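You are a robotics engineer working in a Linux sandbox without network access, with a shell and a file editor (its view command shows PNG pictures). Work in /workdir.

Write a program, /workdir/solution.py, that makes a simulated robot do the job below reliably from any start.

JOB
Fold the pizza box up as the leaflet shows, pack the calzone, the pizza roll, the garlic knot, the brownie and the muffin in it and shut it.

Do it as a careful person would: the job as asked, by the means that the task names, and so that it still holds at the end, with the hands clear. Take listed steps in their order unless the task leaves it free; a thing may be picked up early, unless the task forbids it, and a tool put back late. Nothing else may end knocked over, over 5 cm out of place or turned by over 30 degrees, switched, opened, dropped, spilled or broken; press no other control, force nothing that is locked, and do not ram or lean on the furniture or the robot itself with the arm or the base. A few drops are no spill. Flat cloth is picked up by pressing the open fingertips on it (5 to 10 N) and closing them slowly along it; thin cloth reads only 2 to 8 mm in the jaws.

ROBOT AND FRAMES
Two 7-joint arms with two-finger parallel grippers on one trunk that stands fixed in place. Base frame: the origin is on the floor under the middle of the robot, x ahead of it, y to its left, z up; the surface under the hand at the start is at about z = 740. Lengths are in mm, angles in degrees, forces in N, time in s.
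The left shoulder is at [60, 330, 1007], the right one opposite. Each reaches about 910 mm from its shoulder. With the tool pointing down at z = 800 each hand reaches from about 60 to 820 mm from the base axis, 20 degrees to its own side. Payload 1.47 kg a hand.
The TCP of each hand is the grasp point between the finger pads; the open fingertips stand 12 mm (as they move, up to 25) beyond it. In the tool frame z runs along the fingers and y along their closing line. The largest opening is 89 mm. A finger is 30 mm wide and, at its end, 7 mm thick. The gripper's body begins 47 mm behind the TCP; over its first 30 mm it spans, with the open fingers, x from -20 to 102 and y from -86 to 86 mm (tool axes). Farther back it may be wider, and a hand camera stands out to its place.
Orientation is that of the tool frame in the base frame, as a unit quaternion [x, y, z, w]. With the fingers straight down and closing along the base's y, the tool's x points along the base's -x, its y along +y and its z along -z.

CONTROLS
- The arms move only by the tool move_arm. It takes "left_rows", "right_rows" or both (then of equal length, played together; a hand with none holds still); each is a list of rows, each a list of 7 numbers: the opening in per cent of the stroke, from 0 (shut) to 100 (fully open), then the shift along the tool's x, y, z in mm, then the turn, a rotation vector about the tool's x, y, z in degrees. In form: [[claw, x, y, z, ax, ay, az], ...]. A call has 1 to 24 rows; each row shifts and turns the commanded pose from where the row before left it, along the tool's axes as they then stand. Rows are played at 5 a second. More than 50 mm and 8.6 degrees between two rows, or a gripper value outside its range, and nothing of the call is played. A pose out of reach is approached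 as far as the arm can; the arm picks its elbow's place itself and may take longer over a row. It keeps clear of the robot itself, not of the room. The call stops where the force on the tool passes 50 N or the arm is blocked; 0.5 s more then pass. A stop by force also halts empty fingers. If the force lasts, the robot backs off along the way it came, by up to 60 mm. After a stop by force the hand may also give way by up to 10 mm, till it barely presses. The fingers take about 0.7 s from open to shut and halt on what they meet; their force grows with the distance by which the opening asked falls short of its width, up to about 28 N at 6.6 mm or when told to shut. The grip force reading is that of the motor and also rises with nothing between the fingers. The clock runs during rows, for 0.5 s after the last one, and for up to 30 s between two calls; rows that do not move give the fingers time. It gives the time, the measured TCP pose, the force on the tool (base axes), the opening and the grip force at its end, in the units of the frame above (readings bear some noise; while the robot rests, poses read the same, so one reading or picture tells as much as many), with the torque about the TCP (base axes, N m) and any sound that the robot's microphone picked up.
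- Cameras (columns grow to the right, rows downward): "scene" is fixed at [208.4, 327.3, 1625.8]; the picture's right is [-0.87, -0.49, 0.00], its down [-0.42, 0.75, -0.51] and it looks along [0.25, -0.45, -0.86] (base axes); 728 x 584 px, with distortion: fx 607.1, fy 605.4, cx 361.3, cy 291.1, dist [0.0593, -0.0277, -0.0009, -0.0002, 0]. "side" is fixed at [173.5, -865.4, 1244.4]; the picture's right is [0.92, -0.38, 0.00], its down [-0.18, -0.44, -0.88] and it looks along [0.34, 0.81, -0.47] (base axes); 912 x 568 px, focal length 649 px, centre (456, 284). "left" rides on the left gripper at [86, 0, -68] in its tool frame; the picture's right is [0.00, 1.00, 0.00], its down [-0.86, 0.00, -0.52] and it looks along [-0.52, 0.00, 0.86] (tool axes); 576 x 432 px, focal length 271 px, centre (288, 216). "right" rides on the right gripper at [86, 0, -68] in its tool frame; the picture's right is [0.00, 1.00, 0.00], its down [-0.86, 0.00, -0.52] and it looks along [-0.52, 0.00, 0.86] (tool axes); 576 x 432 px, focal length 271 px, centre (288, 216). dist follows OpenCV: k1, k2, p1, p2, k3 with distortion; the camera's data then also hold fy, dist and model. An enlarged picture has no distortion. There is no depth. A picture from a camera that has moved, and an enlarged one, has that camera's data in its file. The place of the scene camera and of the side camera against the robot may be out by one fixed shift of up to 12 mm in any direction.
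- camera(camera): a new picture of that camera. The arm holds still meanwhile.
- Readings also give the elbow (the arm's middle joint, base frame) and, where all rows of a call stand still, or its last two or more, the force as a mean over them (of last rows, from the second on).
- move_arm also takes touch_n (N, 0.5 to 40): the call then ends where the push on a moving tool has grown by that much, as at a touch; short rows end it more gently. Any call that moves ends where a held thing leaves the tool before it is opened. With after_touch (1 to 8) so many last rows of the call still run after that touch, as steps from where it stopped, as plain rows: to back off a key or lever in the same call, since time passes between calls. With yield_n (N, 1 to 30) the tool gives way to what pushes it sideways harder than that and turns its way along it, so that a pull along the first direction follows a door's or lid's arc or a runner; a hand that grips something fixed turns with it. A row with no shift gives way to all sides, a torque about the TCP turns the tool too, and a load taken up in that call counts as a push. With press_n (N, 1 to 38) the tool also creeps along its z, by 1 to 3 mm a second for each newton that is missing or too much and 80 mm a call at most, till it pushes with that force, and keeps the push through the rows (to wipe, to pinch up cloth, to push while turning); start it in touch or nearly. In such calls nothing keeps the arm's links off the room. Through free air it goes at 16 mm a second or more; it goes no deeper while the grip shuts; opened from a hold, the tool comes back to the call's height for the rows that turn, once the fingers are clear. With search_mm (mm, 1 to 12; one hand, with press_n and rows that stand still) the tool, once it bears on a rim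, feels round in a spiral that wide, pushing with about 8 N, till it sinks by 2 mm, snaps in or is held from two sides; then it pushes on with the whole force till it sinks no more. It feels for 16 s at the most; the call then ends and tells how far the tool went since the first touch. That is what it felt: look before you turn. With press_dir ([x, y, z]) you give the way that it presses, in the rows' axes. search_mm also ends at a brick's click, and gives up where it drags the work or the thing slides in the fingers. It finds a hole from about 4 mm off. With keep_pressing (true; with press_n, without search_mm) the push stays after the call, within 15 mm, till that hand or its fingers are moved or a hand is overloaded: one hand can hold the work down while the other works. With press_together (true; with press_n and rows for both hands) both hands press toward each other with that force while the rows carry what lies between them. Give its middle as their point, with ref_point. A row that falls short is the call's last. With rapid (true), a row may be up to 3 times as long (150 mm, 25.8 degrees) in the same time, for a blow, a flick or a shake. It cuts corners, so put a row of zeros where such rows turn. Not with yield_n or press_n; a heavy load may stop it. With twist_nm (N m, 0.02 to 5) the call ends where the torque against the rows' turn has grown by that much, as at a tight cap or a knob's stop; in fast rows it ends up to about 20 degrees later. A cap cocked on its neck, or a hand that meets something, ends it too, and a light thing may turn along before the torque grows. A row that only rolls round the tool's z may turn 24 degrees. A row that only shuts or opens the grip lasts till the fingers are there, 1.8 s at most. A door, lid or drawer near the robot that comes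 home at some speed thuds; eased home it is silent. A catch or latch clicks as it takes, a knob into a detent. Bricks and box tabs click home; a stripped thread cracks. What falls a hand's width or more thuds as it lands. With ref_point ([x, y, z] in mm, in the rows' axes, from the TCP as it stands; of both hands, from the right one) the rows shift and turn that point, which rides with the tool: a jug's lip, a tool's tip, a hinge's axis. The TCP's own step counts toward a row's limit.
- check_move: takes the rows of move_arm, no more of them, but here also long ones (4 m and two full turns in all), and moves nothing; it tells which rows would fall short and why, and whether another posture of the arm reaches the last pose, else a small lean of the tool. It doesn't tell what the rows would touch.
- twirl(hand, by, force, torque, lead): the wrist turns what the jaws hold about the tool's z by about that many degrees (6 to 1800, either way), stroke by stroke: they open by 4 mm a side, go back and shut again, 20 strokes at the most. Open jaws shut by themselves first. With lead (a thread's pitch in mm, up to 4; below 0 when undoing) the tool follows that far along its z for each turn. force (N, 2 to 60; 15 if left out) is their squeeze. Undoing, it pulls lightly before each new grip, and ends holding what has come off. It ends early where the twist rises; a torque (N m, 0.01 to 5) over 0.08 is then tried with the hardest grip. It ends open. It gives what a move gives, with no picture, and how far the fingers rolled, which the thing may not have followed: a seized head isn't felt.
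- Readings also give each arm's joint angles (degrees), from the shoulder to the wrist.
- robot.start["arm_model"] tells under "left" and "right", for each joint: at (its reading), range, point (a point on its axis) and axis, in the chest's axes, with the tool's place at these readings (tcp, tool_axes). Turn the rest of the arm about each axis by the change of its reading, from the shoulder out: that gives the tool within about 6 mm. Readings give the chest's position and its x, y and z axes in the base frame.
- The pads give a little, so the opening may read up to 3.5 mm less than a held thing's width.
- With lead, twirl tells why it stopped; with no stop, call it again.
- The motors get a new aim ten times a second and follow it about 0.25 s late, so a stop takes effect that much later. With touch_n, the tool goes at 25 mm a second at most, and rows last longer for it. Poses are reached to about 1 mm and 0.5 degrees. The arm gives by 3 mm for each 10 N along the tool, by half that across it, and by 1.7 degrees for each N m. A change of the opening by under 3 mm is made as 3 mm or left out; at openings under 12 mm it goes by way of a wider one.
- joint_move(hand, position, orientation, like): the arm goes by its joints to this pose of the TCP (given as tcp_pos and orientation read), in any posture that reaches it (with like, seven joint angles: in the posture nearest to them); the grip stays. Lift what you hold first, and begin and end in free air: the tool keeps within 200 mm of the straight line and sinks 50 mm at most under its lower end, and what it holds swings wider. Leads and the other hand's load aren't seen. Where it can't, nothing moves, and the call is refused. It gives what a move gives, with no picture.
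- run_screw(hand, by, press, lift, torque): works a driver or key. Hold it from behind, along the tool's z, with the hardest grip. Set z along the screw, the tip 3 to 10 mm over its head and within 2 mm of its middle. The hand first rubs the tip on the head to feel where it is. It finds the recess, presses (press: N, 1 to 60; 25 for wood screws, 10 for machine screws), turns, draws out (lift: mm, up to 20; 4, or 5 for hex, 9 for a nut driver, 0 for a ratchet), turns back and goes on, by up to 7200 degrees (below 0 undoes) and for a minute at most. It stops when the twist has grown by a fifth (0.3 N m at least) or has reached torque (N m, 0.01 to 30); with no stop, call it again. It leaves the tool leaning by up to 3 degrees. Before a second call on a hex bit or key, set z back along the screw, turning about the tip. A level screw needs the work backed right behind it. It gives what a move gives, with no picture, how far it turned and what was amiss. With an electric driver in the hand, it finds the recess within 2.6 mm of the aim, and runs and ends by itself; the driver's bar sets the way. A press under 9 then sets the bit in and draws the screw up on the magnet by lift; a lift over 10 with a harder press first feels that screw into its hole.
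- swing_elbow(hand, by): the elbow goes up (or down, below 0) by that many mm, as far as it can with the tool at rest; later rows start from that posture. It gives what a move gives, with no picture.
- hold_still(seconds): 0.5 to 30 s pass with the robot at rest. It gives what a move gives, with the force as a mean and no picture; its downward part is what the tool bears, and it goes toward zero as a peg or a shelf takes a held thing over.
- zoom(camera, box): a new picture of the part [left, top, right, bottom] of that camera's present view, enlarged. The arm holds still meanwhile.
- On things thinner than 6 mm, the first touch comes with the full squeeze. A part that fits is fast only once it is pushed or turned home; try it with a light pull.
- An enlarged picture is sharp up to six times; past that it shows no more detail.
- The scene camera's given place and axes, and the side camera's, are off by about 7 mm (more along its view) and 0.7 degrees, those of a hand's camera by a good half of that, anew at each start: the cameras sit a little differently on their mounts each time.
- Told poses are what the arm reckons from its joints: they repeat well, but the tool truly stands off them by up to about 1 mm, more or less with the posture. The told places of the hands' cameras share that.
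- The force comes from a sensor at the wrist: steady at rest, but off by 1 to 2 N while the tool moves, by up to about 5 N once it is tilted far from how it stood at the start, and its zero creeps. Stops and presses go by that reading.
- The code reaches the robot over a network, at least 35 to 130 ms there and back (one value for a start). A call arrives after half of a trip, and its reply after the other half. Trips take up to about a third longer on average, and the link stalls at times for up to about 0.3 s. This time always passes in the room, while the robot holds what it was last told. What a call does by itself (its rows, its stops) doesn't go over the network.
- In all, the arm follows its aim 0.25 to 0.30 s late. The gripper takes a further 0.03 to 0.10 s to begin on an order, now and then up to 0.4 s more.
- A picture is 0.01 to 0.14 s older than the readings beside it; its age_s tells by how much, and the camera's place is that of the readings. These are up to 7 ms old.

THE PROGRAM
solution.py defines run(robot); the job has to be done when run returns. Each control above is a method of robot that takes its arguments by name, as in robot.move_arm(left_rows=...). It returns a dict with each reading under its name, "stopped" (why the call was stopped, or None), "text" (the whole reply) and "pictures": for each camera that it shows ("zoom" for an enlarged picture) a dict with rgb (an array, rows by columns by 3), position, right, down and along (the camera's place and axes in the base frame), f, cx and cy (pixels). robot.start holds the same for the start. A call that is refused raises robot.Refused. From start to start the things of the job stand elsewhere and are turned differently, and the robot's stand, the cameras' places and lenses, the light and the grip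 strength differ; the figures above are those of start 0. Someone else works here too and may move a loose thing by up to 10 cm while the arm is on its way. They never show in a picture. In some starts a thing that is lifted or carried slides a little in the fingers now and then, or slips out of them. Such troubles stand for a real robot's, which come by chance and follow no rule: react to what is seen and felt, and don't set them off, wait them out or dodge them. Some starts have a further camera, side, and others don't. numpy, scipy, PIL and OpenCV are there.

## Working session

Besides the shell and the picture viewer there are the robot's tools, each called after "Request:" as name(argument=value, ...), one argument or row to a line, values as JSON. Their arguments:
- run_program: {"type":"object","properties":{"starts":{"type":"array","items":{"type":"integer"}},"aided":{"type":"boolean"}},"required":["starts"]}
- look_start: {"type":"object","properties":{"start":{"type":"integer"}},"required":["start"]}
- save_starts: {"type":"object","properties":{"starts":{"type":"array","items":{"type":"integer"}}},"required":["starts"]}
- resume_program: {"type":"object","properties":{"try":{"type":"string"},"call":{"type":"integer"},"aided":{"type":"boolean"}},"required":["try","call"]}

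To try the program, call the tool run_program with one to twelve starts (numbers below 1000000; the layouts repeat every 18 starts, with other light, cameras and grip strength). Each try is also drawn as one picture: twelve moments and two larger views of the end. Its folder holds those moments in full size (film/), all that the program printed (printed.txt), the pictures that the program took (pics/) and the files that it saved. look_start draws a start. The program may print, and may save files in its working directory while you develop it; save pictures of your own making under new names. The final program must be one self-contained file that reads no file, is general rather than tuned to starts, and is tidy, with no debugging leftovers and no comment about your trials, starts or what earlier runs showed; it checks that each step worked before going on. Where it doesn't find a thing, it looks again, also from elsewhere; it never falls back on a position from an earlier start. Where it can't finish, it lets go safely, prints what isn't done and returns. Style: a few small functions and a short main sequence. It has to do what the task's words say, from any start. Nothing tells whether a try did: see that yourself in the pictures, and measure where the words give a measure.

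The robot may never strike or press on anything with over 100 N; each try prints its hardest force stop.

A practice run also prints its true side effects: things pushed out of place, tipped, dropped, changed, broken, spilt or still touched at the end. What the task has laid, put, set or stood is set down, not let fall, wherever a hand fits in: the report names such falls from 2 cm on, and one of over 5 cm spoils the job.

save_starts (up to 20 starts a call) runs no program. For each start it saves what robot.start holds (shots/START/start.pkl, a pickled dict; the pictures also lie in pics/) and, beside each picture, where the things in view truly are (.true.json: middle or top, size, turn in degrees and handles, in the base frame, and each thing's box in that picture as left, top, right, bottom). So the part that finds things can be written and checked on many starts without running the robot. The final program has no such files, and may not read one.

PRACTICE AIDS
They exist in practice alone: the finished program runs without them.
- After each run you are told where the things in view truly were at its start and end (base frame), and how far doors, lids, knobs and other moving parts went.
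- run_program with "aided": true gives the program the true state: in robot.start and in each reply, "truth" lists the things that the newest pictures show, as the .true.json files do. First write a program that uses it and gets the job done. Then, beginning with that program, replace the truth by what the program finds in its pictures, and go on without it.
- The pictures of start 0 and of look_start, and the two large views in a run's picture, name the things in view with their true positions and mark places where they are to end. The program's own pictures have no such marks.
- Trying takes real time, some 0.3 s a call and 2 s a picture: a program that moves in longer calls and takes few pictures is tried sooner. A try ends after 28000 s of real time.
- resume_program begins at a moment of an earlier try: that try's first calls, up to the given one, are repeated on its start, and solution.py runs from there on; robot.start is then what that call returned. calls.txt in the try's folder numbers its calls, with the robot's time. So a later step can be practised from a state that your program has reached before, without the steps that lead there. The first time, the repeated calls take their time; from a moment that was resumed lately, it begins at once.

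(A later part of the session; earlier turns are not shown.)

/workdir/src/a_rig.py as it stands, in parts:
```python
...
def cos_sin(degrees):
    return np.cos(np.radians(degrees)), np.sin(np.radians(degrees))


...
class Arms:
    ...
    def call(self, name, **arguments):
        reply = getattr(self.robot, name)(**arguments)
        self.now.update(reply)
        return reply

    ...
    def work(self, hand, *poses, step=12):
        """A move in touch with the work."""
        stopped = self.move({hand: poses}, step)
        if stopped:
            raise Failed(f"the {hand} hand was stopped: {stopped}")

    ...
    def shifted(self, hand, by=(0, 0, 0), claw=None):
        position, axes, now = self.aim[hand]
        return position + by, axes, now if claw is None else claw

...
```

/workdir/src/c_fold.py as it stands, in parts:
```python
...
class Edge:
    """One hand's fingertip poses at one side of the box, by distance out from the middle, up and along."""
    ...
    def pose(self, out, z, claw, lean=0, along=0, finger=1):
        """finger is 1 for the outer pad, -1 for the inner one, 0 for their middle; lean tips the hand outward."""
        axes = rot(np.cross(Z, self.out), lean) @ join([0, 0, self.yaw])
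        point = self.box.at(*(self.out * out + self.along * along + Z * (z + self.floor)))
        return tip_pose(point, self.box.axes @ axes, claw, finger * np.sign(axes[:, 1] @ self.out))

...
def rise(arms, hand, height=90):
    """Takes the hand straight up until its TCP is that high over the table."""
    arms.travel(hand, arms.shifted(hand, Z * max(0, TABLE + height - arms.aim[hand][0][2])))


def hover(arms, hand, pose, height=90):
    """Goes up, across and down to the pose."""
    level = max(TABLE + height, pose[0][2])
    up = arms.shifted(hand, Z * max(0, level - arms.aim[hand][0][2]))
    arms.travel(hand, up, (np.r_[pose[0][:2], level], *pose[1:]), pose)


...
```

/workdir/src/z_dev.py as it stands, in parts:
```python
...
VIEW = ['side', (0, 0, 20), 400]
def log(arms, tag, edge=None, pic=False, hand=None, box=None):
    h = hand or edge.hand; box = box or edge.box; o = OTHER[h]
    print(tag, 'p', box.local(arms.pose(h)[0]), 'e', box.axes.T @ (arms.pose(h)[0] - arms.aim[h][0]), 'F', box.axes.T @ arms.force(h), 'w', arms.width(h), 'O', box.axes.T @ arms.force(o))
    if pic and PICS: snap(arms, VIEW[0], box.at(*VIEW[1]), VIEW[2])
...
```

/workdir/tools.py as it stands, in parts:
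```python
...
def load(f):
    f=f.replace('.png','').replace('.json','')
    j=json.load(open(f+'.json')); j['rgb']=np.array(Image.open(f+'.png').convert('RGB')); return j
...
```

```bash
cd /workdir; cat src/a_rig.py; cat src/c_fold.py
```

```text
"""Folds a pizza box from its flat blank, packs five pieces of food and shuts the lid."""
import cv2
import numpy as np
from scipy import ndimage, optimize
from scipy.spatial.transform import Rotation

X, Y, Z = np.eye(3)
DOWN = np.diag([-1.0, 1.0, -1.0])
HANDS = ("left", "right")
SHOULDER = {"left": np.array([60.0, 330.0]), "right": np.array([60.0, -330.0])}
MID_YAW = {"left": 130, "right": -120}
MM_PER_CLAW = 0.887
TABLE = 740.0


class Failed(Exception):
    """A step could not be done."""


# ---------------------------------------------------------------- arms

def rot(axis, degrees):
    return Rotation.from_rotvec(np.asarray(axis, float) * degrees, degrees=True).as_matrix()


def cos_sin(degrees):
    return np.cos(np.radians(degrees)), np.sin(np.radians(degrees))


def join(angles):
    """Tool axes from [swing about x, swing about y, yaw], all zero when pointing down."""
    return rot([angles[0], angles[1], 0], 1) @ rot(Z, angles[2]) @ DOWN


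def split(axes, near_yaw):
    """The inverse of join, with the yaw nearest to near_yaw."""
    normal = np.cross(-Z, axes[:, 2])
    size = np.linalg.norm(normal)
    swing = normal / max(size, 1e-12) * np.degrees(np.arctan2(size, -axes[2, 2]))
    flat = rot(swing, -1) @ axes @ DOWN
    yaw = np.degrees(np.arctan2(flat[1, 0], flat[0, 0]))
    return np.r_[swing[:2], (yaw - near_yaw + 180) % 360 - 180 + near_yaw]


def tip_pose(point, axes, claw, finger=0):
    """Pose that puts the fingertips' middle (finger 0) or one pad's end (finger +-1, along tool y) at point."""
    beyond = np.interp(claw, [0, 12, 25, 50, 75, 100], [24.4, 25.1, 25.0, 23.5, 19.5, 12.2])
    return np.asarray(point) - axes @ [0, finger * claw * MM_PER_CLAW / 2, beyond], axes, claw


class Arms:
    """Moves the hands through poses (position, axes, claw) given in the base frame."""

    def __init__(self, robot):
        self.robot = robot
        self.now = dict(robot.start)
        self.aim = {h: (*self.pose(h), min(100.0, self.width(h) / MM_PER_CLAW)) for h in HANDS}

    def call(self, name, **arguments):
        reply = getattr(self.robot, name)(**arguments)
        self.now.update(reply)
        return reply

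    def pose(self, hand):
        axes = Rotation.from_quat(self.now[hand + "_orientation"]).as_matrix()
        return np.array(self.now[hand + "_tcp_pos"], float), axes

    def force(self, hand):
        return np.array(self.now[hand + "_ft_force"], float)

    def width(self, hand):
        return self.now[hand + "_gripper_width"]

    def sync(self, hand):
        self.aim[hand] = (*self.pose(hand), self.aim[hand][2])

    def row_ends(self, ways, step, turn):
        """Cuts the ways into rows, the same number for each hand."""
        ends = {h: [self.aim[h]] for h in ways}
        for goals in zip(*ways.values()):
            legs, count = {}, 1
            for hand, (position, axes, claw) in zip(ways, goals):
                here = ends[hand][-1]
                first, last = split(here[1], MID_YAW[hand]), split(axes, MID_YAW[hand])
                if abs(last[2] - first[2]) > 335:
                    last = split(axes, first[2])
                legs[hand] = np.r_[here[0], first, here[2]], np.r_[position, last, claw]
                change = np.abs(legs[hand][1] - legs[hand][0])
                rows = max(np.linalg.norm(change[:3]) / step, (np.hypot(*change[3:5]) + change[5]) / turn)
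                count = max(count, int(np.ceil(rows - 1e-6)))
            for hand, (first, last) in legs.items():
                ends[hand] += [(s[:3], join(s[3:6]), s[6]) for s in np.linspace(first, last, count + 1)[1:]]
        return ends

    def move(self, ways, step=30, turn=8, **options):
        """Plays one way (a list of poses) per hand; returns why it was stopped, or None."""
        ends = self.row_ends(ways, step, turn)
        for begin in range(0, len(ends[next(iter(ways))]) - 1, 24):
            parts = {h: poses[begin:begin + 25] for h, poses in ends.items()}
            rows = {h + "_rows": [row(a, b) for a, b in zip(p, p[1:])] for h, p in parts.items()}
            stopped = self.call("move_arm", **rows, **options)["stopped"]
            self.aim.update({h: poses[-1] for h, poses in parts.items()})
            if stopped:
                for hand in HANDS:
                    self.sync(hand)
                return stopped
        return None

    def work(self, hand, *poses, step=12):
        """A move in touch with the work."""
        stopped = self.move({hand: poses}, step)
        if stopped:
            raise Failed(f"the {hand} hand was stopped: {stopped}")

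    def travel(self, hand, *poses, step=40):
        """A move through free air that is checked for having arrived."""
        for _ in range(3):
            self.work(hand, *poses, step=step)
            (position, axes), goal = self.pose(hand), poses[-1]
            turn_left = np.degrees(Rotation.from_matrix(axes.T @ goal[1]).magnitude())
            if np.linalg.norm(position - goal[0]) < 2 and turn_left < 1.2:
                return
            print('SHORT', hand, position - goal[0], turn_left, self.now[hand + '_joint angles'])  # DEV
            self.sync(hand)
            poses = [goal]
        raise Failed(f"the {hand} hand does not reach {np.round(goal[0])}")

    def shifted(self, hand, by=(0, 0, 0), claw=None):
        position, axes, now = self.aim[hand]
        return position + by, axes, now if claw is None else claw

    def touch(self, hand, by, newtons=2):
        """Moves by at most that much and tells whether something was touched."""
        return bool(self.move({hand: [self.shifted(hand, by)]}, step=4, touch_n=newtons))

    def jump(self, hand, position, axes):
        """Goes there by the joints, the left elbow up and the right one out, so that the arms clear each other."""
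        reach = np.asarray(position)[:2] - SHOULDER[hand]
        azimuth, yaw = np.degrees(np.arctan2(reach[1], reach[0])), split(axes, MID_YAW[hand])[2]
        if hand == "left":
            like = [-azimuth, 0, 0, 110, 0, 70, yaw - azimuth - 180]
        else:
            like = [azimuth - 66, 59, 74, 118, -67, 63, azimuth - yaw - 137]
        self.call("joint_move", hand=hand, position=[float(x) for x in position],
                  orientation=Rotation.from_matrix(axes).as_quat().tolist(),
                  like=np.clip(like, -170, 170).tolist())
        self.sync(hand)


def row(start, end):
    turn = Rotation.from_matrix(start[1].T @ end[1]).as_rotvec(degrees=True)
    return [float(x) for x in (end[2], *start[1].T @ (end[0] - start[0]), *turn)]


# ---------------------------------------------------------------- folding

HOME, HOME_YAW = np.array([430.0, -155.0]), -5
SIDE = {"left": -1, "right": 1}
OTHER = {"left": "right", "right": "left"}


class Box:
    """The box's frame: u points away from the robot, v to the front wall, z up from the table."""

    def __init__(self, centre, yaw):
        self.centre, self.yaw = np.array([*centre[:2], TABLE]), yaw
        self.axes = rot(Z, yaw)

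    def at(self, u, v, z):
        return self.centre + self.axes @ [u, v, z]

    def local(self, point):
        return self.axes.T @ (np.asarray(point) - self.centre)


class Edge:
    """One hand's fingertip poses at one side of the box, by distance out from the middle, up and along."""

    def __init__(self, box, hand, out, yaw=None):
        self.box, self.hand, self.out, self.floor = box, hand, out, 0.0
        self.yaw = -90 * SIDE[hand] if yaw is None else yaw
        self.along = np.abs(np.cross(Z, out))

    def pose(self, out, z, claw, lean=0, along=0, finger=1):
        """finger is 1 for the outer pad, -1 for the inner one, 0 for their middle; lean tips the hand outward."""
        axes = rot(np.cross(Z, self.out), lean) @ join([0, 0, self.yaw])
        point = self.box.at(*(self.out * out + self.along * along + Z * (z + self.floor)))
        return tip_pose(point, self.box.axes @ axes, claw, finger * np.sign(axes[:, 1] @ self.out))

    def push(self, arms):
        """The force with which the hand pushes inward."""
        return arms.force(self.hand) @ self.box.axes @ self.out


def rise(arms, hand, height=90):
    """Takes the hand straight up until its TCP is that high over the table."""
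    arms.travel(hand, arms.shifted(hand, Z * max(0, TABLE + height - arms.aim[hand][0][2])))


def hover(arms, hand, pose, height=90):
    """Goes up, across and down to the pose."""
    level = max(TABLE + height, pose[0][2])
    up = arms.shifted(hand, Z * max(0, level - arms.aim[hand][0][2]))
    arms.travel(hand, up, (np.r_[pose[0][:2], level], *pose[1:]), pose)


def press_down(arms, hand, newtons):
    """Presses on the card under the fingertips without dragging it."""
    away = np.r_[arms.aim[hand][0][:2] - SHOULDER[hand], 0]
    arms.work(hand, arms.shifted(hand, -newtons * (Z / 2.2 + 0.2 * away / np.linalg.norm(away))), step=4)


def brace(arms, edge, out):
    """Sets the outer finger on the table against the card's edge and the inner finger on the card."""
    hover(arms, edge.hand, edge.pose(out + 4, 10, 100, 1.5))
    arms.touch(edge.hand, -16 * Z)
    arms.work(edge.hand, arms.shifted(edge.hand, edge.box.axes @ edge.out * -4))


def pry_up(arms, edge, hinge, length, newtons):
    """Bends a flat panel up by pressing a pad on its edge, so that it stays a little off the table."""
    hand, rim = edge.hand, hinge + length

    def on_arc(angle, radius):
        cos, sin = cos_sin(angle)
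        return edge.pose(hinge + radius * cos, radius * sin + min(angle / 8, 2.5) - 0.5, 60, 5)

    radius, angle = length - newtons / 1.7, 0
    arms.work(hand, edge.pose(rim + 5, -0.7, 60, 5))
    arms.work(hand, on_arc(0, radius), step=3)
    for goal, step in ((8, 1), (16, 2), (24, 2), (32, 2), (42, 2)):
        pushed = edge.push(arms)
        log(arms, 'arc%d r%.1f' % (angle, radius), edge, angle in (16, 32))  # DEV
        if angle and pushed < 2:
            break
        cos, sin = cos_sin(angle)
        axial = pushed * cos + arms.force(hand)[2] * sin
        radius -= np.clip((newtons - axial) / 1.7, -3, 3) + angle / 40
        arms.work(hand, on_arc(angle, radius), on_arc(goal, radius), step=step)
        angle = goal
    log(arms, 'arc', edge, True)  # DEV
    arms.work(hand, on_arc(angle, length + 8), edge.pose(rim + 6, 0.4 * length, 60, 8))
    log(arms, 'pried', edge, True)  # DEV


def find_floor(arms, edge, out):
    """Feels for the table with the outer fingertip."""
    edge.floor = 0.0
    hover(arms, edge.hand, edge.pose(out, 8, 60, 5))
    if not arms.touch(edge.hand, -14 * Z):
        raise Failed("the table was not felt")
    edge.floor = arms.aim[edge.hand][0][2] - edge.pose(out, 0, 60, 5)[0][2]


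def fold_side(arms, edge):
    """Folds a raised side wall well past upright and holds it there until the crease has set."""
    way = [(136, 2.5, 60), (124, 3.5, 60), (117, 12, 60), (108, 19, 55), (98, 24, 45), (89, 26, 35),
           (72, 25, 35), (59, 19, 35)]
    arms.work(edge.hand, *[edge.pose(*p, 10) for p in way])
    log(arms, 'over', edge, True)  # DEV
    folded = edge.push(arms) > 2.5
    if folded:
        arms.call("hold_still", seconds=6)
    arms.work(edge.hand, edge.pose(75, 26, 35, 10), edge.pose(105, 26, 35, 5))
    return folded


def grip_side(arms, edge):
    """Takes hold of a standing side wall that is already between the fingers or below them."""
    arms.work(edge.hand, edge.pose(91, 7, 35, finger=0), step=20)
    arms.work(edge.hand, edge.pose(89, 7, 0, finger=0))
    log(arms, 'grip', edge, True)  # DEV


def raise_far_wall(arms, box):
    stop, edge = Edge(box, "left", -X), Edge(box, "right", X)
    find_floor(arms, edge, 136)
    brace(arms, stop, 130)
    press_down(arms, "left", 14)
    pry_up(arms, edge, 89, 41, 15)
    if not fold_side(arms, edge):
        raise Failed("the far wall did not come up")
    grip_side(arms, edge)
    rise(arms, "left")
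    home = Edge(Box(HOME, HOME_YAW), "right", X)
    home.floor = edge.floor
    arms.work("right", home.pose(89, 7, 0, finger=0), step=15)


def raise_near_wall(arms, box):
    stop, edge = Edge(box, "right", X), Edge(box, "left", -X)
    find_floor(arms, edge, 136)
    arms.work("right", stop.pose(94, 10, 100, 1.5))
    arms.touch("right", -16 * Z)
    arms.work("right", arms.shifted("right", box.axes @ stop.out * -3.5))
    press_down(arms, "right", 14)
    pry_up(arms, edge, 89, 41, 15)
    arms.work("right", stop.pose(94, 10, 100, 1.5), stop.pose(91, 10, 35, finger=0))
    grip_side(arms, stop)
    if not fold_side(arms, edge):
        raise Failed("the near wall did not come up")


def fold_ear(arms, edge, end):
    """Sweeps an ear round with the inner finger and squeezes it toward its wall."""
    def inner(out, along, claw, z=11):
        return edge.pose(out, z, claw, along=end * (along + 15), finger=-1)
    hover(arms, edge.hand, inner(122, 118, 14))
    arms.work(edge.hand, inner(80, 112, 14), inner(63, 99, 14), inner(62, 99, 58), inner(62, 70, 55),
              inner(66, 58, 45), inner(74, 56, 22))
    log(arms, 'ear', edge, True)  # DEV
    arms.work(edge.hand, inner(66, 58, 45), inner(60, 70, 55), inner(60, 102, 55))
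    rise(arms, edge.hand)
    log(arms, 'eared', edge, True)  # DEV


def hold_base(arms, box, hand, v, newtons):
    """Presses the base down with the open fingertips, leaning away from the other hand."""
    axes = box.axes @ rot(X, 15 * SIDE[hand]) @ join([0, 0, 90 if hand == "left" else -270])
    hover(arms, hand, tip_pose(box.at(0, v, 15), axes, 100))
    if not arms.touch(hand, -16 * Z):
        raise Failed("the base was not felt")
    press_down(arms, hand, newtons)
    log(arms, 'hold', hand=hand, box=box)  # DEV


def step_aside(arms, box, hand):
    """Takes the hand up and to its own end of the box."""
    rise(arms, hand, 110)
    arms.travel(hand, (box.at(0, -190 * SIDE[hand], 130), *arms.aim[hand][1:]))


def fold_back_ears(arms, box):
    arms.work("right", arms.shifted("right", claw=35))
    step_aside(arms, box, "right")
    hold_base(arms, box, "left", 55, 8)
    for out in (X, -X):
        fold_ear(arms, Edge(box, "right", out), -1)


def fold_front_ears(arms, box):
    step_aside(arms, box, "left")
    hold_base(arms, box, "right", -45, 14)
    for out in (X, -X):
        fold_ear(arms, Edge(box, "left", out), 1)


def raise_front_wall(arms, box):
    VIEW[0] = 'left'  # DEV
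    edge = Edge(box, "left", Y, 180)
    find_floor(arms, edge, 191)
    press_down(arms, "right", 17)
    pry_up(arms, edge, 94, 89, 14)
    arms.work("left", edge.pose(190, 0.5, 100, 6), edge.pose(178, 1, 100, 6))
    log(arms, 'under', edge, True)  # DEV
    way = [(176, 8, 95, 8), (171, 20, 85, 12), (157, 42, 70, 12), (135, 58, 60, 12), (100, 64, 50, 12)]
    arms.work("left", *[edge.pose(*p) for p in way], step=5)
    log(arms, 'up', edge, True)  # DEV


def roll_front(arms, box):
    VIEW[0] = 'left'  # DEV
    edge = Edge(box, "left", Y, 180)
    for p in [(90, 68), (80, 68), (70, 64), (62, 56), (58, 46)]:
        arms.work("left", edge.pose(*p, 14, 12))
        log(arms, 'roll', edge, True)  # DEV
```

```bash
cd /workdir; cat src/z_dev.py; cat mk.py; cat zm.sh; cat tools.py; cat kin.py
```

```text
# DEV harness
import json
np.set_printoptions(precision=1, suppress=True, linewidth=200)
CAMS = {}
def truth(r, name):
    for t in r.get('truth', []):
        if t['name'] == name: return t
def snap(arms, cam, P, mm=300, tag=''):
    if cam in HANDS: r = arms.robot.zoom(camera=cam, box=[96, 144, 480, 432]); return tell(r, tag)
    if cam not in CAMS: CAMS[cam] = arms.robot.start['pictures'].get(cam) or arms.robot.camera(camera=cam)['pictures'][cam]
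    p = CAMS[cam]; H, W = p['rgb'].shape[:2]; d = np.asarray(P, float) - p['position']; z = d @ np.array(p['along'])
    c = np.array([p['cx'] + p['f'] * (d @ np.array(p['right'])) / z, p['cy'] + p['f'] * (d @ np.array(p['down'])) / z])
    w = min(mm * p['f'] / np.linalg.norm(d) / 2, W / 2); h = w * H / W
    c = np.clip(c, [w, h], [W - w, H - h])
    r = arms.robot.zoom(camera=cam, box=[int(c[0] - w), int(c[1] - h), int(c[0] + w), int(c[1] + h)])
    return tell(r, tag)
def tell(r, tag):
    b = truth(r, 'pizza box')
    sh = lambda n: ''.join(x[0] for x in n[10:].split()) if ' ' in n[10:] else n[10:]
    print('   ', tag, b and (b['centre'], b['yaw'], b['tilt']), ' '.join('%s=%.0f' % (sh(t['name']), t['now']) for t in r.get('truth', []) if 'now' in t and abs(t['now']) > 1.5))
    return r
VIEW = ['side', (0, 0, 20), 400]
def log(arms, tag, edge=None, pic=False, hand=None, box=None):
    h = hand or edge.hand; box = box or edge.box; o = OTHER[h]
    print(tag, 'p', box.local(arms.pose(h)[0]), 'e', box.axes.T @ (arms.pose(h)[0] - arms.aim[h][0]), 'F', box.axes.T @ arms.force(h), 'w', arms.width(h), 'O', box.axes.T @ arms.force(o))
    if pic and PICS: snap(arms, VIEW[0], box.at(*VIEW[1]), VIEW[2])
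def true_box(arms):
    for cam in ('scene', 'left', 'right'):
        b = truth(arms.robot.camera(camera=cam), 'pizza box')
        if b: return Box(b['centre'], b['yaw'] % 360 - 180)
class Count:
    def __init__(s, robot, n): s.r = robot; s.n = n; s.start = robot.start; s.Refused = robot.Refused
    def __getattr__(s, k):
        f = getattr(s.r, k)
        def g(**kw):
            s.n += 1; r = f(**kw)
            if r.get('stopped') and 'touch_n' not in kw: print('STOPPED', r['stopped'])
            t = r.get('text', '')
            for w in ('click', 'thud', 'crack', 'tear'):
                if w in t: print('SOUND', [l for l in t.split('\n') if w in l]); break
            return r
        return g
def mark(arms, name):
    st = {'n': arms.robot.n, 'aim': {h: [np.round(a[0], 3).tolist(), np.round(a[1], 6).tolist(), a[2]] for h, a in arms.aim.items()}}
    open('state_%s.json' % name, 'w').write(json.dumps(st))
    print('==', name, 'call', arms.robot.n, 't', arms.now['clock'])
def ready(arms, box):
    arms.jump("left", [330, 100, 950], join([0, 0, 90])); arms.jump("right", [480, -220, 900], join([0, 0, -90]))
def run(robot):
    arms = Arms(Count(robot, STATE['n'] if STATE else 0))
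    if STATE: arms.aim = {h: (np.array(a[0]), Rotation.from_matrix(a[1]).as_matrix(), a[2]) for h, a in STATE['aim'].items()}
    for name in STEPS:
        mark(arms, name)
        try: globals()[name](arms, true_box(arms))
        except Failed as e: print('FAILED', e); return
    mark(arms, 'end')
#!/usr/bin/env python3
"""mk.py step1,step2 [run-number state-name] [--nopics]: builds a dev solution.py"""
import sys,glob,json
a=[x for x in sys.argv[1:] if not x.startswith('--')]
steps=a[0].split(','); st=None
if len(a)>1:
    d=glob.glob('runs/%03d_*'%int(a[1]))[0]; name=a[2] if len(a)>2 else steps[0]
    st=json.load(open(glob.glob(d+'/**/state_%s.json'%name,recursive=True)[0])); print('resume',d[5:],st['n'])
s=''.join(open(f).read() for f in sorted(glob.glob('src/[a-z]_*.py')) if 'main' not in f)
open('solution.py','w').write(s+'STEPS=%r\nSTATE=%r\nPICS=%r\n'%(steps,st,'--nopics' not in sys.argv))
#!/bin/bash
# montage of zooms of last run: zm.sh cols width [first last] [run]
d=${5:-$(ls -d runs/*|tail -1)}
fs=($(ls $d/pics/*zoom.png)); n=${#fs[@]}; a=${3:-0}; b=${4:-$n}
python3 mont.py v/a.png $1 $2 ${fs[@]:$a:$((b-a))}
import json,glob,numpy as np,cv2
from PIL import Image
def load(f):
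    f=f.replace('.png','').replace('.json','')
    j=json.load(open(f+'.json')); j['rgb']=np.array(Image.open(f+'.png').convert('RGB')); return j
def proj(p,P):
    d=np.asarray(P,float)-p['position']; z=d@np.array(p['along']); x=d@np.array(p['right'])/z; y=d@np.array(p['down'])/z
    if 'dist' in p:
        k1,k2,p1,p2,k3=p['dist']; r2=x*x+y*y; k=1+k1*r2+k2*r2**2+k3*r2**3
        x,y=x*k+2*p1*x*y+p2*(r2+2*x*x),y*k+p1*(r2+2*y*y)+2*p2*x*y
    return np.stack([p['cx']+p['f']*x,p['cy']+p.get('fy',p['f'])*y],-1)
def rect(p,o,eu,ev,ur,vr,s):
    u=np.arange(ur[0],ur[1],1/s);v=np.arange(vr[0],vr[1],1/s)
    P=np.array(o)+u[None,:,None]*np.array(eu)+v[:,None,None]*np.array(ev)
    q=(proj(p,P)-0.5).astype(np.float32)
    return cv2.remap(p['rgb'],q[...,0],q[...,1],cv2.INTER_LINEAR)
def grid(im,ur,vr,s,d=10):
    o=im.copy()
    for u in range(int(np.ceil(ur[0]/d))*d,int(ur[1]),d):
        x=int(round((u-ur[0])*s)); cv2.line(o,(x,0),(x,o.shape[0]),(0,255,255) if u%50==0 else (0,120,255),1)
    for v in range(int(np.ceil(vr[0]/d))*d,int(vr[1]),d):
        y=int(round((v-vr[0])*s)); cv2.line(o,(0,y),(o.shape[1],y),(0,255,255) if v%50==0 else (0,120,255),1)
    o=cv2.addWeighted(im,.75,o,.25,0)
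    for u in range(int(np.ceil(ur[0]/50))*50,int(ur[1]),50): cv2.putText(o,str(u),(int((u-ur[0])*s)+2,12),0,.4,(255,255,0))
    for v in range(int(np.ceil(vr[0]/50))*50,int(vr[1]),50): cv2.putText(o,str(v),(2,int((v-vr[0])*s)-2),0,.4,(255,255,0))
    return o
import pickle,numpy as np,sys
from scipy.spatial.transform import Rotation as Rot
from scipy.optimize import least_squares
np.set_printoptions(precision=0,suppress=True,linewidth=200)
M=pickle.load(open('/workdir/shots/16/start.pkl','rb'))['arm_model']
def fk(h,q):
    m=M[h]; R=np.eye(3); t=np.array([0,0,1007.]); P=[];A=[]
    for p,a,q0,qi in zip(m['point'],m['axis'],m['at'],q):
        p=np.array(p);a=np.array(a); P.append(R@p+t); A.append(R@a)
        r=Rot.from_rotvec(a*(qi-q0),degrees=True).as_matrix(); t=t+R@(p-r@p); R=R@r
    return R@np.array(m['tcp'])+t, R@np.array(m['tool_axes']).T, P, A
def chain(h,q):
    p,R,P,A=fk(h,q)
    a5=A[4]*np.sign(A[4]@(P[4]-P[3]))
    return np.array([P[1],P[2],P[3],P[4]-a5*342.5,P[4],P[6]-R[:,2]*97,P[6],p-R[:,2]*60])
def dense(c): return np.concatenate([np.linspace(a,b,12) for a,b in zip(c,c[1:])])
def gap(ql,qr,skip=True):
    a=dense(chain('left',ql));b=dense(chain('right',qr)); D=np.linalg.norm(a[:,None]-b[None],axis=2)
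    if skip: D[60:,60:]=999
    i,j=np.unravel_index(D.argmin(),D.shape); return round(D.min()),int(i//12),int(j//12)
def swing(h,q):
    p,R,P,A=fk(h,q); w=P[4]-P[1]; w/=np.linalg.norm(w); e=P[3]-P[1]; up=np.array([0,0,1.])-w*w[2]; up/=np.linalg.norm(up)
    s=np.cross(w,up)*(1 if h=='right' else -1)
    return np.degrees(np.arctan2(e@s,e@up))
def ik(h,p,R,q0,sw=None):
    def f(q):
        a,b,_,_=fk(h,q)
        return np.r_[a-p,Rot.from_matrix(R.T@b).as_rotvec(degrees=True)*5,(swing(h,q)-sw)*0.5 if sw is not None else 0,(q-q0)*0.002]
    r=least_squares(f,q0); return r.x,np.linalg.norm(r.fun[:6])
def margin(h,q):
    r=np.array(M[h]['range']); m=np.minimum(q-r[:,0],r[:,1]-q); return round(m.min()),int(m.argmin()+1)
if __name__=='__main__':
    L=[82.7,56.0,-30.8,66.7,27.8,64.3,141.5]
    for R in ([18.4,21.9,1.7,124.3,-0.9,33.8,111.0],[-38.6,43.2,61.9,120.5,-52.3,49.6,145.5],[-46.2,59.0,74.4,118.7,-67.4,63.2,153.0],[-48.9,71.1,81.6,118.0,-76.6,74.1,156.1]):
        print(gap(L,R),swing('right',R),fk('right',R)[0],swing('left',L))
    print(chain('left',L),chain('right',R))
```

```bash
cd /workdir; ls v; ls runs/026_start16 runs/026_start16/pics; cat runs/026_start16/printed.txt | cut -c1-250 | tail -40; python3 -c "
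import json
j=json.load(open('shots/16/pics/000_scene.true.json'))
for t in j['things']: print(t)
" | cut -c1-400
```

```text
a.png
b.png
c.png
runs/026_start16:
calls.txt
film
film.png
pics
printed.txt
solution.py
state_end.json
state_raise_front_wall.json
state_roll_front.json

runs/026_start16/pics:
107_zoom.json
107_zoom.png
108_scene.json
108_scene.png
118_zoom.json
118_zoom.png
121_zoom.json
121_zoom.png
122_zoom.json
122_zoom.png
124_zoom.json
124_zoom.png
127_zoom.json
127_zoom.png
129_zoom.json
129_zoom.png
130_scene.json
130_scene.png
132_zoom.json
132_zoom.png
134_zoom.json
134_zoom.png
136_zoom.json
136_zoom.png
138_zoom.json
138_zoom.png
140_zoom.json
140_zoom.png
== raise_front_wall call 85 t 126.5
arc0 r80.8 p [  0.4 158.3  24.6] e [ 0.4  8.2 -0.4] F [-1.2 12.8  5.5] w 54.7 O [-1.8 -1.  21.5]
arc8 r80.1 p [  0.6 156.5  34.5] e [ 0.6  7.8 -2.6] F [ 1.1 10.2  1.1] w 54.0 O [-2.1 -2.8 22.4]
arc16 r77.7 p [  0.6 152.7  45.9] e [ 0.6  8.6 -2.5] F [ 1.2 11.7  2.9] w 54.3 O [-2.  -3.8 22.6]
     ([430.0, -159.0, 741.0], 175.0, 0) iw=9 wt=10 fw=4 rbe=82 lbe=81 lfe=81 rfe=86 rs=81
arc24 r76.2 p [  1.  146.9  56.8] e [ 1.   8.  -1.7] F [-0.  11.9  4.1] w 54.3 O [-1.7 -4.2 22.5]
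arc32 r74.7 p [  0.7 134.3  67.8] e [0.7 1.5 0.7] F [-0.1 -0.   0.7] w 52.4 O [-1.9 -4.  22.5]
     ([430.0, -159.0, 741.0], 175.0, 0) wt=10 rbe=82 lbe=81 lfe=81 rfe=86 rs=81
arc p [  0.7 134.3  67.8] e [0.7 1.5 0.7] F [-0.1 -0.   0.7] w 52.4 O [-1.9 -4.  22.5]
     ([430.0, -159.0, 741.0], 175.0, 0) wt=10 rbe=82 lbe=81 lfe=81 rfe=86 rs=81
pried p [  0.1 166.4  62.1] e [ 0.1  0.7 -0.3] F [0.2 0.  0.8] w 52.4 O [-1.9 -4.2 22.7]
     ([430.0, -159.0, 741.0], 175.0, 0) wt=10 rbe=82 lbe=81 rs=81 ls=78 lfe=81
under p [  0.5 138.2  18.9] e [ 0.5  3.  -0.2] F [-0.4  4.1  1.4] w 88.7 O [-2.2 -4.1 22.8]
     ([430.0, -159.0, 741.0], 175.0, 0) wt=10 rfe=86 lfe=81 rbe=82 lbe=81 rs=81
up p [ 1.5 85.9 94.2] e [1.5 2.7 1.2] F [0.  3.  3.2] w 46.0 O [-1.9 -3.9 22.2]
     ([430.0, -159.0, 741.0], 175.0, 0) iw=7 wt=30 fw=67 rbe=82 lbe=81 lfe=83 rfe=86 rs=81
== roll_front call 104 t 154.8
roll p [ 0.  91.3 94.4] e [0.  2.1 0.6] F [-0.7  2.3  3.2] w 13.7 O [-1.8 -3.8 22.2]
     ([430.0, -159.0, 741.0], 175.0, 0) iw=4 wt=24 fw=82 rbe=82 lbe=81 lfe=87 rfe=88 rs=80
roll p [ 0.1 82.4 94.4] e [0.1 3.3 0.6] F [-0.4  3.5  3.4] w 14.1 O [-2.1 -3.9 22.3]
     ([430.0, -159.0, 741.0], 175.0, 0) wt=19 fw=91 rbe=82 lbe=81 lfe=94 rfe=96 rs=80
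roll p [ 0.3 72.8 92.5] e [0.3 3.7 2.7] F [-2.9  6.6  7.2] w 16.3 O [-1.6 -3.9 21.9]
     ([430.0, -159.0, 741.0], 175.0, 0) wt=24 fw=97 rbe=82 lbe=81 lfe=126 rfe=140 rs=79
roll p [ 0.5 63.4 89.4] e [0.5 2.2 7.6] F [-6.4  6.9 15.3] w 18.1 O [-1.2 -3.8 21.5]
     ([430.0, -159.0, 741.0], 175.0, 0) iw=-3 wt=25 fw=105 rbe=82 lbe=81 lfe=150 rfe=152 rs=69
roll p [ 0.4 57.7 86.5] e [ 0.4  0.5 14.7] F [-9.7  7.3 25.1] w 19.6 O [-1.2 -3.8 21.7]
     ([430.0, -159.0, 741.0], 175.0, 0) iw=-4 wt=32 fw=108 rbe=82 lbe=81 lfe=153 rfe=154 rs=67
== end call 115 t 160.5
{'name': 'pizza box', 'centre': [397.0, -127.0, 741.0], 'size': [178.0, 188.0, 3.0], 'yaw': 165.0, 'tilt': 0, 'foot_top_z': [740.0, 743.0], 'box': [352, 245, 523, 382]}
{'name': 'calzone', 'centre': [320.0, 193.0, 764.0], 'size': [29.0, 57.0, 24.0], 'yaw': -93.0, 'tilt': 0, 'foot_top_z': [752.0, 775.0], 'box': [351, 491, 397, 528]}
{'name': 'pizza box inside', 'top': [397.0, -129.0, 743.0], 'size': [151.0, 151.0], 'yaw': 165.0}
{'name': 'pizza roll', 'centre': [422.0, 191.0, 763.0], 'size': [44.0, 44.0, 22.0], 'yaw': -93.0, 'tilt': 0, 'foot_top_z': [752.0, 773.0], 'box': [290, 445, 325, 482]}
{'name': 'garlic knot', 'centre': [524.0, 186.0, 763.0], 'size': [42.0, 42.0, 23.0], 'yaw': -93.0, 'tilt': 0, 'foot_top_z': [752.0, 775.0], 'box': [227, 407, 260, 438]}
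{'name': 'brownie', 'centre': [368.0, 122.0, 763.0], 'size': [40.0, 40.0, 22.0], 'yaw': -93.0, 'tilt': 0, 'foot_top_z': [752.0, 774.0], 'box': [352, 418, 393, 462]}
{'name': 'muffin', 'centre': [470.0, 117.0, 766.0], 'size': [45.0, 45.0, 28.0], 'yaw': -93.0, 'tilt': 0, 'foot_top_z': [752.0, 780.0], 'box': [291, 384, 325, 416]}
{'name': 'dishtowel', 'centre': [677.0, 156.0, 768.0], 'corners': [[608.0, 232.0, 758.0], [717.0, 38.0, 754.0], [717.0, 38.0, 754.0], [719.0, 206.0, 771.0]], 'top_z': 816.0, 'own_corners': [[634.0, 176.0, 741.0], [664.0, 237.0, 766.0], [632.0, 220.0, 768.0], [717.0, 38.0, 754.0]], 'lies_open': 0.16, 'box': [119, 292, 215, 429]}
{'name': 'pizza box right side', 'centre': [291.0, -98.0, 741.0], 'moves': 'turns', 'axis': [0.27, 0.96, 0.0], 'pivot': [312.0, -104.0, 741.0], 'now': 0.0, 'shut_open': [90.0, 0.0], 'box': [440, 307, 545, 399]}
{'name': 'pizza box back wall', 'centre': [367.0, -239.0, 741.0], 'moves': 'turns', 'axis': [-0.96, 0.27, 0.0], 'pivot': [372.0, -218.0, 741.0], 'now': -0.0, 'shut_open': [90.0, 0.0], 'box': [435, 231, 540, 306]}
{'name': 'bread board', 'centre': [420.0, 155.0, 746.0], 'size': [135.0, 280.0, 12.0], 'yaw': -93.0, 'tilt': 0, 'foot_top_z': [740.0, 752.0], 'box': [209, 360, 443, 552]}
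{'name': 'pizza box right back ear', 'centre': [260.0, -209.0, 741.0], 'handles': [[260.0, -227.0, 741.0]], 'moves': 'turns', 'axis': [-0.96, 0.27, 0.0], 'pivot': [266.0, -185.0, 741.0], 'now': 0.0, 'shut_open': [90.0, 0.0], 'box': [522, 290, 558, 323]}
{'name': 'pizza box left side', 'centre': [504.0, -157.0, 741.0], 'moves': 'turns', 'axis': [-0.27, -0.96, 0.0], 'pivot': [483.0, -151.0, 741.0], 'now': 0.0, 'shut_open': [90.0, 0.0], 'box': [334, 232, 433, 308]}
{'name': 'pizza box front wall', 'centre': [428.0, -16.0, 741.0], 'moves': 'turns', 'axis': [0.96, -0.27, 0.0], 'pivot': [422.0, -37.0, 741.0], 'now': -0.0, 'shut_open': [90.0, 0.0], 'box': [330, 309, 440, 401]}
{'name': 'pizza box right front ear', 'centre': [322.0, 16.0, 741.0], 'handles': [[332.0, 35.0, 741.0]], 'moves': 'turns', 'axis': [0.96, -0.27, 0.0], 'pivot': [314.0, -10.0, 741.0], 'now': -0.0, 'shut_open': [90.0, 0.0], 'box': [415, 381, 463, 419]}
{'name': 'pizza box wall top', 'centre': [435.0, 8.0, 741.0], 'moves': 'turns', 'axis': [0.96, -0.27, 0.0], 'pivot': [434.0, 5.0, 741.0], 'now': 0.0, 'shut_open': [90.0, 0.0], 'box': [329, 327, 416, 402]}
```

View /workdir/start0/pics/000_scene.png

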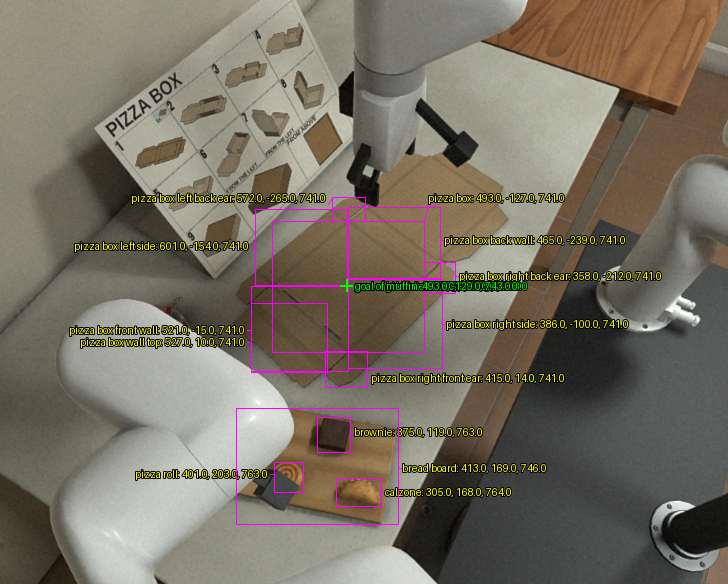

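```bash
cd /workdir; cat k1.py; cat runs/026_start16/calls.txt | tail -14 | cut -c1-300; cat runs/026_start16/state_roll_front.json
```

```text
from kin import *
import solution as S
from solution import *
np.set_printoptions(precision=0)
LAY=[(493,-127,-14),(458,-161,-4),(448,-166,-27),(438,-147,-1),(351,-175,1),(374,-173,-9),(516,-141,-14),(476,-153,-30),(486,-98,-5),(430,-129,19),(364,-138,-15),(379,-92,2),(430,-160,0),(430,-140,-15),(440,-130,-25)]
QL=np.array([60,30,0,90,0,60,120.]);QR=np.array([-46,59,74,118,-67,63,153.])
def pair(pl,pr,sl=0,sr=55):
    ql,el=ik('left',*pl[:2],QL,sl); qr,er=ik('right',*pr[:2],QR,sr)
    return f"{gap(ql,qr)} L{margin('left',ql)}{'!' if el>1 else ''} R{margin('right',qr)}{'!' if er>1 else ''}"
if __name__=='__main__':
  for x,y,a in LAY:
    b=Box((x,y),a); n,f=Edge(b,'left'),Edge(b,'right')
    print((x,y,a),'pry',pair(n.pose(130,0,100,1.5),f.pose(120,25,60,5),0,0),'|',pair(n.pose(130,0,100,1.5),f.pose(120,25,60,5)),'over',pair(n.pose(130,0,100,1.5),f.pose(59,19,35,10)),'| near',pair(n.pose(120,25,60,5),f.pose(90,0,100,1.5)),'over',pair(n.pose(59,19,35,10),f.pose(89,7,0)),'ear',pair(n.pose(62,70,58,along=-120,finger=1),f.pose(89,7,0)))
102 149.3 s zoom
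103 154.8 s move_arm
104 154.8 s zoom
105 154.9 s camera
106 155.8 s move_arm
107 155.8 s zoom
108 156.7 s move_arm
109 156.7 s zoom
110 158.1 s move_arm
111 158.2 s zoom
112 159.6 s move_arm
113 159.7 s zoom
114 160.5 s move_arm
115 160.5 s zoom
{"n": 104, "aim": {"left": [[436.251, -74.121, 832.961], [[0.996195, -0.085251, -0.018121], [-0.087156, -0.974425, -0.207121], [0.0, 0.207912, -0.978148]], 50.0], "right": [[421.682, -206.499, 750.773], [[-0.078431, -0.996686, 0.02159], [-0.963613, 0.081344, 0.254623], [-0.255535, -0.000834, -0.966799]], 100.0]}}
```

```bash
cd /workdir; cat > src/y_exp.py <<'E'


def on_inner_wall(edge, front, top, inner, claw=0, length=16):
    point = np.array([94, 1.5])
    for size, angle in ((43, front), (7, front + top), (length, front + top + inner)):
        point = point + size * np.array(cos_sin(angle))
    return edge.pose(*point, claw, 90 - angle, finger=0)


def roll_front(arms, box):
    VIEW[0] = 'left'  # DEV
    edge = Edge(box, "left", Y, 180)
    arms.work("left", on_inner_wall(edge, 70, 17, 3, 30), on_inner_wall(edge, 70, 17, 3, 0))
    log(arms, 'grip', edge, True)
    for p in [(50, 35, 15), (25, 55, 30), (5, 65, 45)]:
        arms.work("left", on_inner_wall(edge, *p))
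        log(arms, 'bend', edge, True)
    arms.call("hold_still", seconds=5)
    arms.work("left", on_inner_wall(edge, 35, 35, 25), on_inner_wall(edge, 35, 35, 25, 35))
    log(arms, 'free', edge, True)
    rise(arms, "left", 120)
    log(arms, 'free', edge, True)
E
./mk.py roll_front 26 roll_front
```

```text
resume 026_start16 104
```

Request:
resume_program(
  try="026_start16",
  call=104,
  aided=true,
)

```text
start 16: the program ran to its end; ended at 169 s after 14 calls; force stops 0; side effects: pizza box is still touched; picture: runs/027_start16/film.png
truly, at the start (base frame, mm): pizza box middle [397.0, -127.0, 741.0], turned 165.0 degrees; calzone middle [320.0, 193.0, 764.0], turned -93.0 degrees; pizza box inside top [397.0, -129.0, 743.0], turned 165.0 degrees; pizza roll middle [422.0, 191.0, 763.0], turned -93.0 degrees; garlic knot middle [524.0, 186.0, 763.0], turned -93.0 degrees; brownie middle [368.0, 122.0, 763.0], turned -93.0 degrees; muffin middle [470.0, 117.0, 766.0], turned -93.0 degrees; dishtowel middle [677.0, 156.0, 768.0], its own corners [[634.0, 176.0, 741.0], [664.0, 237.0, 766.0], [632.0, 220.0, 768.0], [717.0, 38.0, 754.0]], 16% lying open; pizza box right side middle [291.0, -98.0, 741.0], turned to 0.0 degrees (shut 90.0, open 0.0); pizza box back wall middle [367.0, -239.0, 741.0], turned to -0.0 degrees (shut 90.0, open 0.0); bread board middle [420.0, 155.0, 746.0], turned -93.0 degrees; pizza box right back ear middle [260.0, -209.0, 741.0], turned to 0.0 degrees (shut 90.0, open 0.0); pizza box left side middle [504.0, -157.0, 741.0], turned to 0.0 degrees (shut 90.0, open 0.0); pizza box front wall middle [428.0, -16.0, 741.0], turned to -0.0 degrees (shut 90.0, open 0.0); pizza box right front ear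 middle [322.0, 16.0, 741.0], turned to -0.0 degrees (shut 90.0, open 0.0); pizza box wall top middle [435.0, 8.0, 741.0], turned to 0.0 degrees (shut 90.0, open 0.0)
truly, at the end (base frame, mm): pizza box middle [430.0, -158.0, 741.0], turned 175.0 degrees; calzone middle [320.0, 193.0, 764.0], turned -93.0 degrees; pizza box inside top [430.0, -160.0, 743.0], turned 175.0 degrees; pizza roll middle [422.0, 191.0, 763.0], turned -93.0 degrees; garlic knot middle [524.0, 186.0, 763.0], turned -93.0 degrees; brownie middle [368.0, 122.0, 763.0], turned -93.0 degrees; muffin middle [470.0, 117.0, 766.0], turned -93.0 degrees; pizza box back wall middle [420.0, -274.0, 741.0], turned to 0.2 degrees (shut 90.0, open 0.0); pizza box inner wall middle [442.0, -21.0, 786.0], turned to 5.4 degrees (shut 90.0, open 0.0); pizza box right back ear middle [354.0, -247.0, 766.0], turned to 81.7 degrees (shut 90.0, open 0.0); pizza box left back ear middle [492.0, -259.0, 768.0], turned to 80.8 degrees (shut 90.0, open 0.0); pizza box wall top middle [441.0, -25.0, 762.0], turned to 52.6 degrees (shut 90.0, open 0.0); pizza box right side middle [338.0, -151.0, 763.0], turned to 80.6 degrees (shut 90.0, open 0.0); pizza box left side middle [524.0, -166.0, 763.0], turned to 77.1 degrees (shut 90.0, open 0.0); pizza box front wall middle [440.0, -45.0, 750.0], turned to 23.7 degrees (shut 90.0, open 0.0); pizza box left front ear middle [505.0, -70.0, 768.0], turned to 81.3 degrees (shut 90.0, open 0.0)
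truly, parts that move: pizza box right side turns from 90 (shut) to 0 (open) degrees: 0 at the start, 0 to 80.7 on the way, 80.6 at the end; pizza box back wall turns from 90 (shut) to 0 (open) degrees: -0 at the start, -0 to 0.2 on the way, 0.2 at the end; pizza box right back ear turns from 90 (shut) to 0 (open) degrees: 0 at the start, 0 to 81.8 on the way, 81.7 at the end; pizza box left side turns from 90 (shut) to 0 (open) degrees: 0 at the start, 0 to 78.2 on the way, 77.1 at the end; pizza box front wall turns from 90 (shut) to 0 (open) degrees: -0 at the start, -0 to 67 on the way, 23.7 at the end; pizza box right front ear turns from 90 (shut) to 0 (open) degrees: -0 at the start, -0 to 86.1 on the way, 86.1 at the end; pizza box wall top turns from 90 (shut) to 0 (open) degrees: 0 at the start, 0 to 93 on the way, 52.6 at the end; pizza box left back ear turns from 90 (shut) to 0 (open) degrees: 80.9 at the start, 80.8 to 80.9 on the way, 80.8 at the end
== roll_front call 104 t 154.8
grip p [  0.5 111.6  90.6] e [0.5 2.5 1.3] F [-0.   2.4  3.3] w 2.9 O [-2.  -3.9 22.3]
     ([430.0, -159.0, 741.0], 175.0, 0) iw=2 wt=23 fw=65 rbe=82 lbe=81 lfe=82 rfe=86 rs=81
bend p [  0.6 116.   82.7] e [0.6 0.8 1.5] F [-0.6  1.1  4.5] w 2.9 O [-2.  -3.4 22.8]
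     ([430.0, -159.0, 741.0], 175.0, 0) iw=13 wt=38 fw=48 rbe=82 lbe=81 lfe=81 rfe=86 rs=81
bend p [  0.6 119.1  66.4] e [ 0.6 -1.3  1.9] F [ 1.  -2.7  3.4] w 3.2 O [-2.1 -3.3 22.4]
     ([430.0, -159.0, 741.0], 175.0, 0) iw=16 wt=68 fw=24 lfe=81 rfe=86 rbe=82 lbe=81 rs=81
bend p [  0.6 118.7  51.5] e [ 0.6 -3.5  3.1] F [ 0.7 -5.   4.2] w 3.2 O [-2.1 -3.1 22.5]
     ([430.0, -159.0, 741.0], 175.0, 0) iw=16 wt=92 fw=5 lfe=81 rfe=86 rbe=82 lbe=81 rs=81
free p [  0.2 129.7  72.4] e [ 0.2  1.6 -0.6] F [0.3 0.  0.8] w 30.8 O [-1.5 -1.9 21.4]
     ([430.0, -158.0, 741.0], 175.0, 0) iw=5 wt=53 fw=24 rbe=82 lbe=81 lfe=81 rfe=86 rs=81
free p [ -0.  129.  119.8] e [-0.   0.9 -0.2] F [ 0.1 -0.2  1. ] w 30.8 O [-1.3 -2.1 21.2]
     ([430.0, -158.0, 741.0], 175.0, 0) iw=5 rbe=82 lbe=81 wt=53 rs=81 ls=77 fw=24 lfe=81
== end call 118 t 169.4
```

```bash
cd /workdir; cat >> src/y_exp.py <<'E'


def tuck_front(arms, box):
    VIEW[0] = 'left'  # DEV
    edge = Edge(box, "left", Y, 180)
    hover(arms, "left", edge.pose(160, 55, 35, 20, finger=-1), 115)
    for v, z, claw, lean in [(116, 62, 35, 20), (92, 56, 35, 20), (72, 46, 35, 20), (68, 35, 35, 18), (70, 27, 30, 10), (75, 21, 24, 4), (80, 16, 18, 0), (85, 14, 12, 0)]:
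        arms.work("left", edge.pose(v, z, claw, lean, finger=-1))
        log(arms, 'tuck', edge, True)
    arms.work("left", arms.shifted("left", claw=0))
    log(arms, 'pinch', edge, True)
    arms.work("left", arms.shifted("left", claw=40))
    log(arms, 'open', edge, True)
E
./mk.py tuck_front 27 end
```

```text
resume 027_start16 118
```

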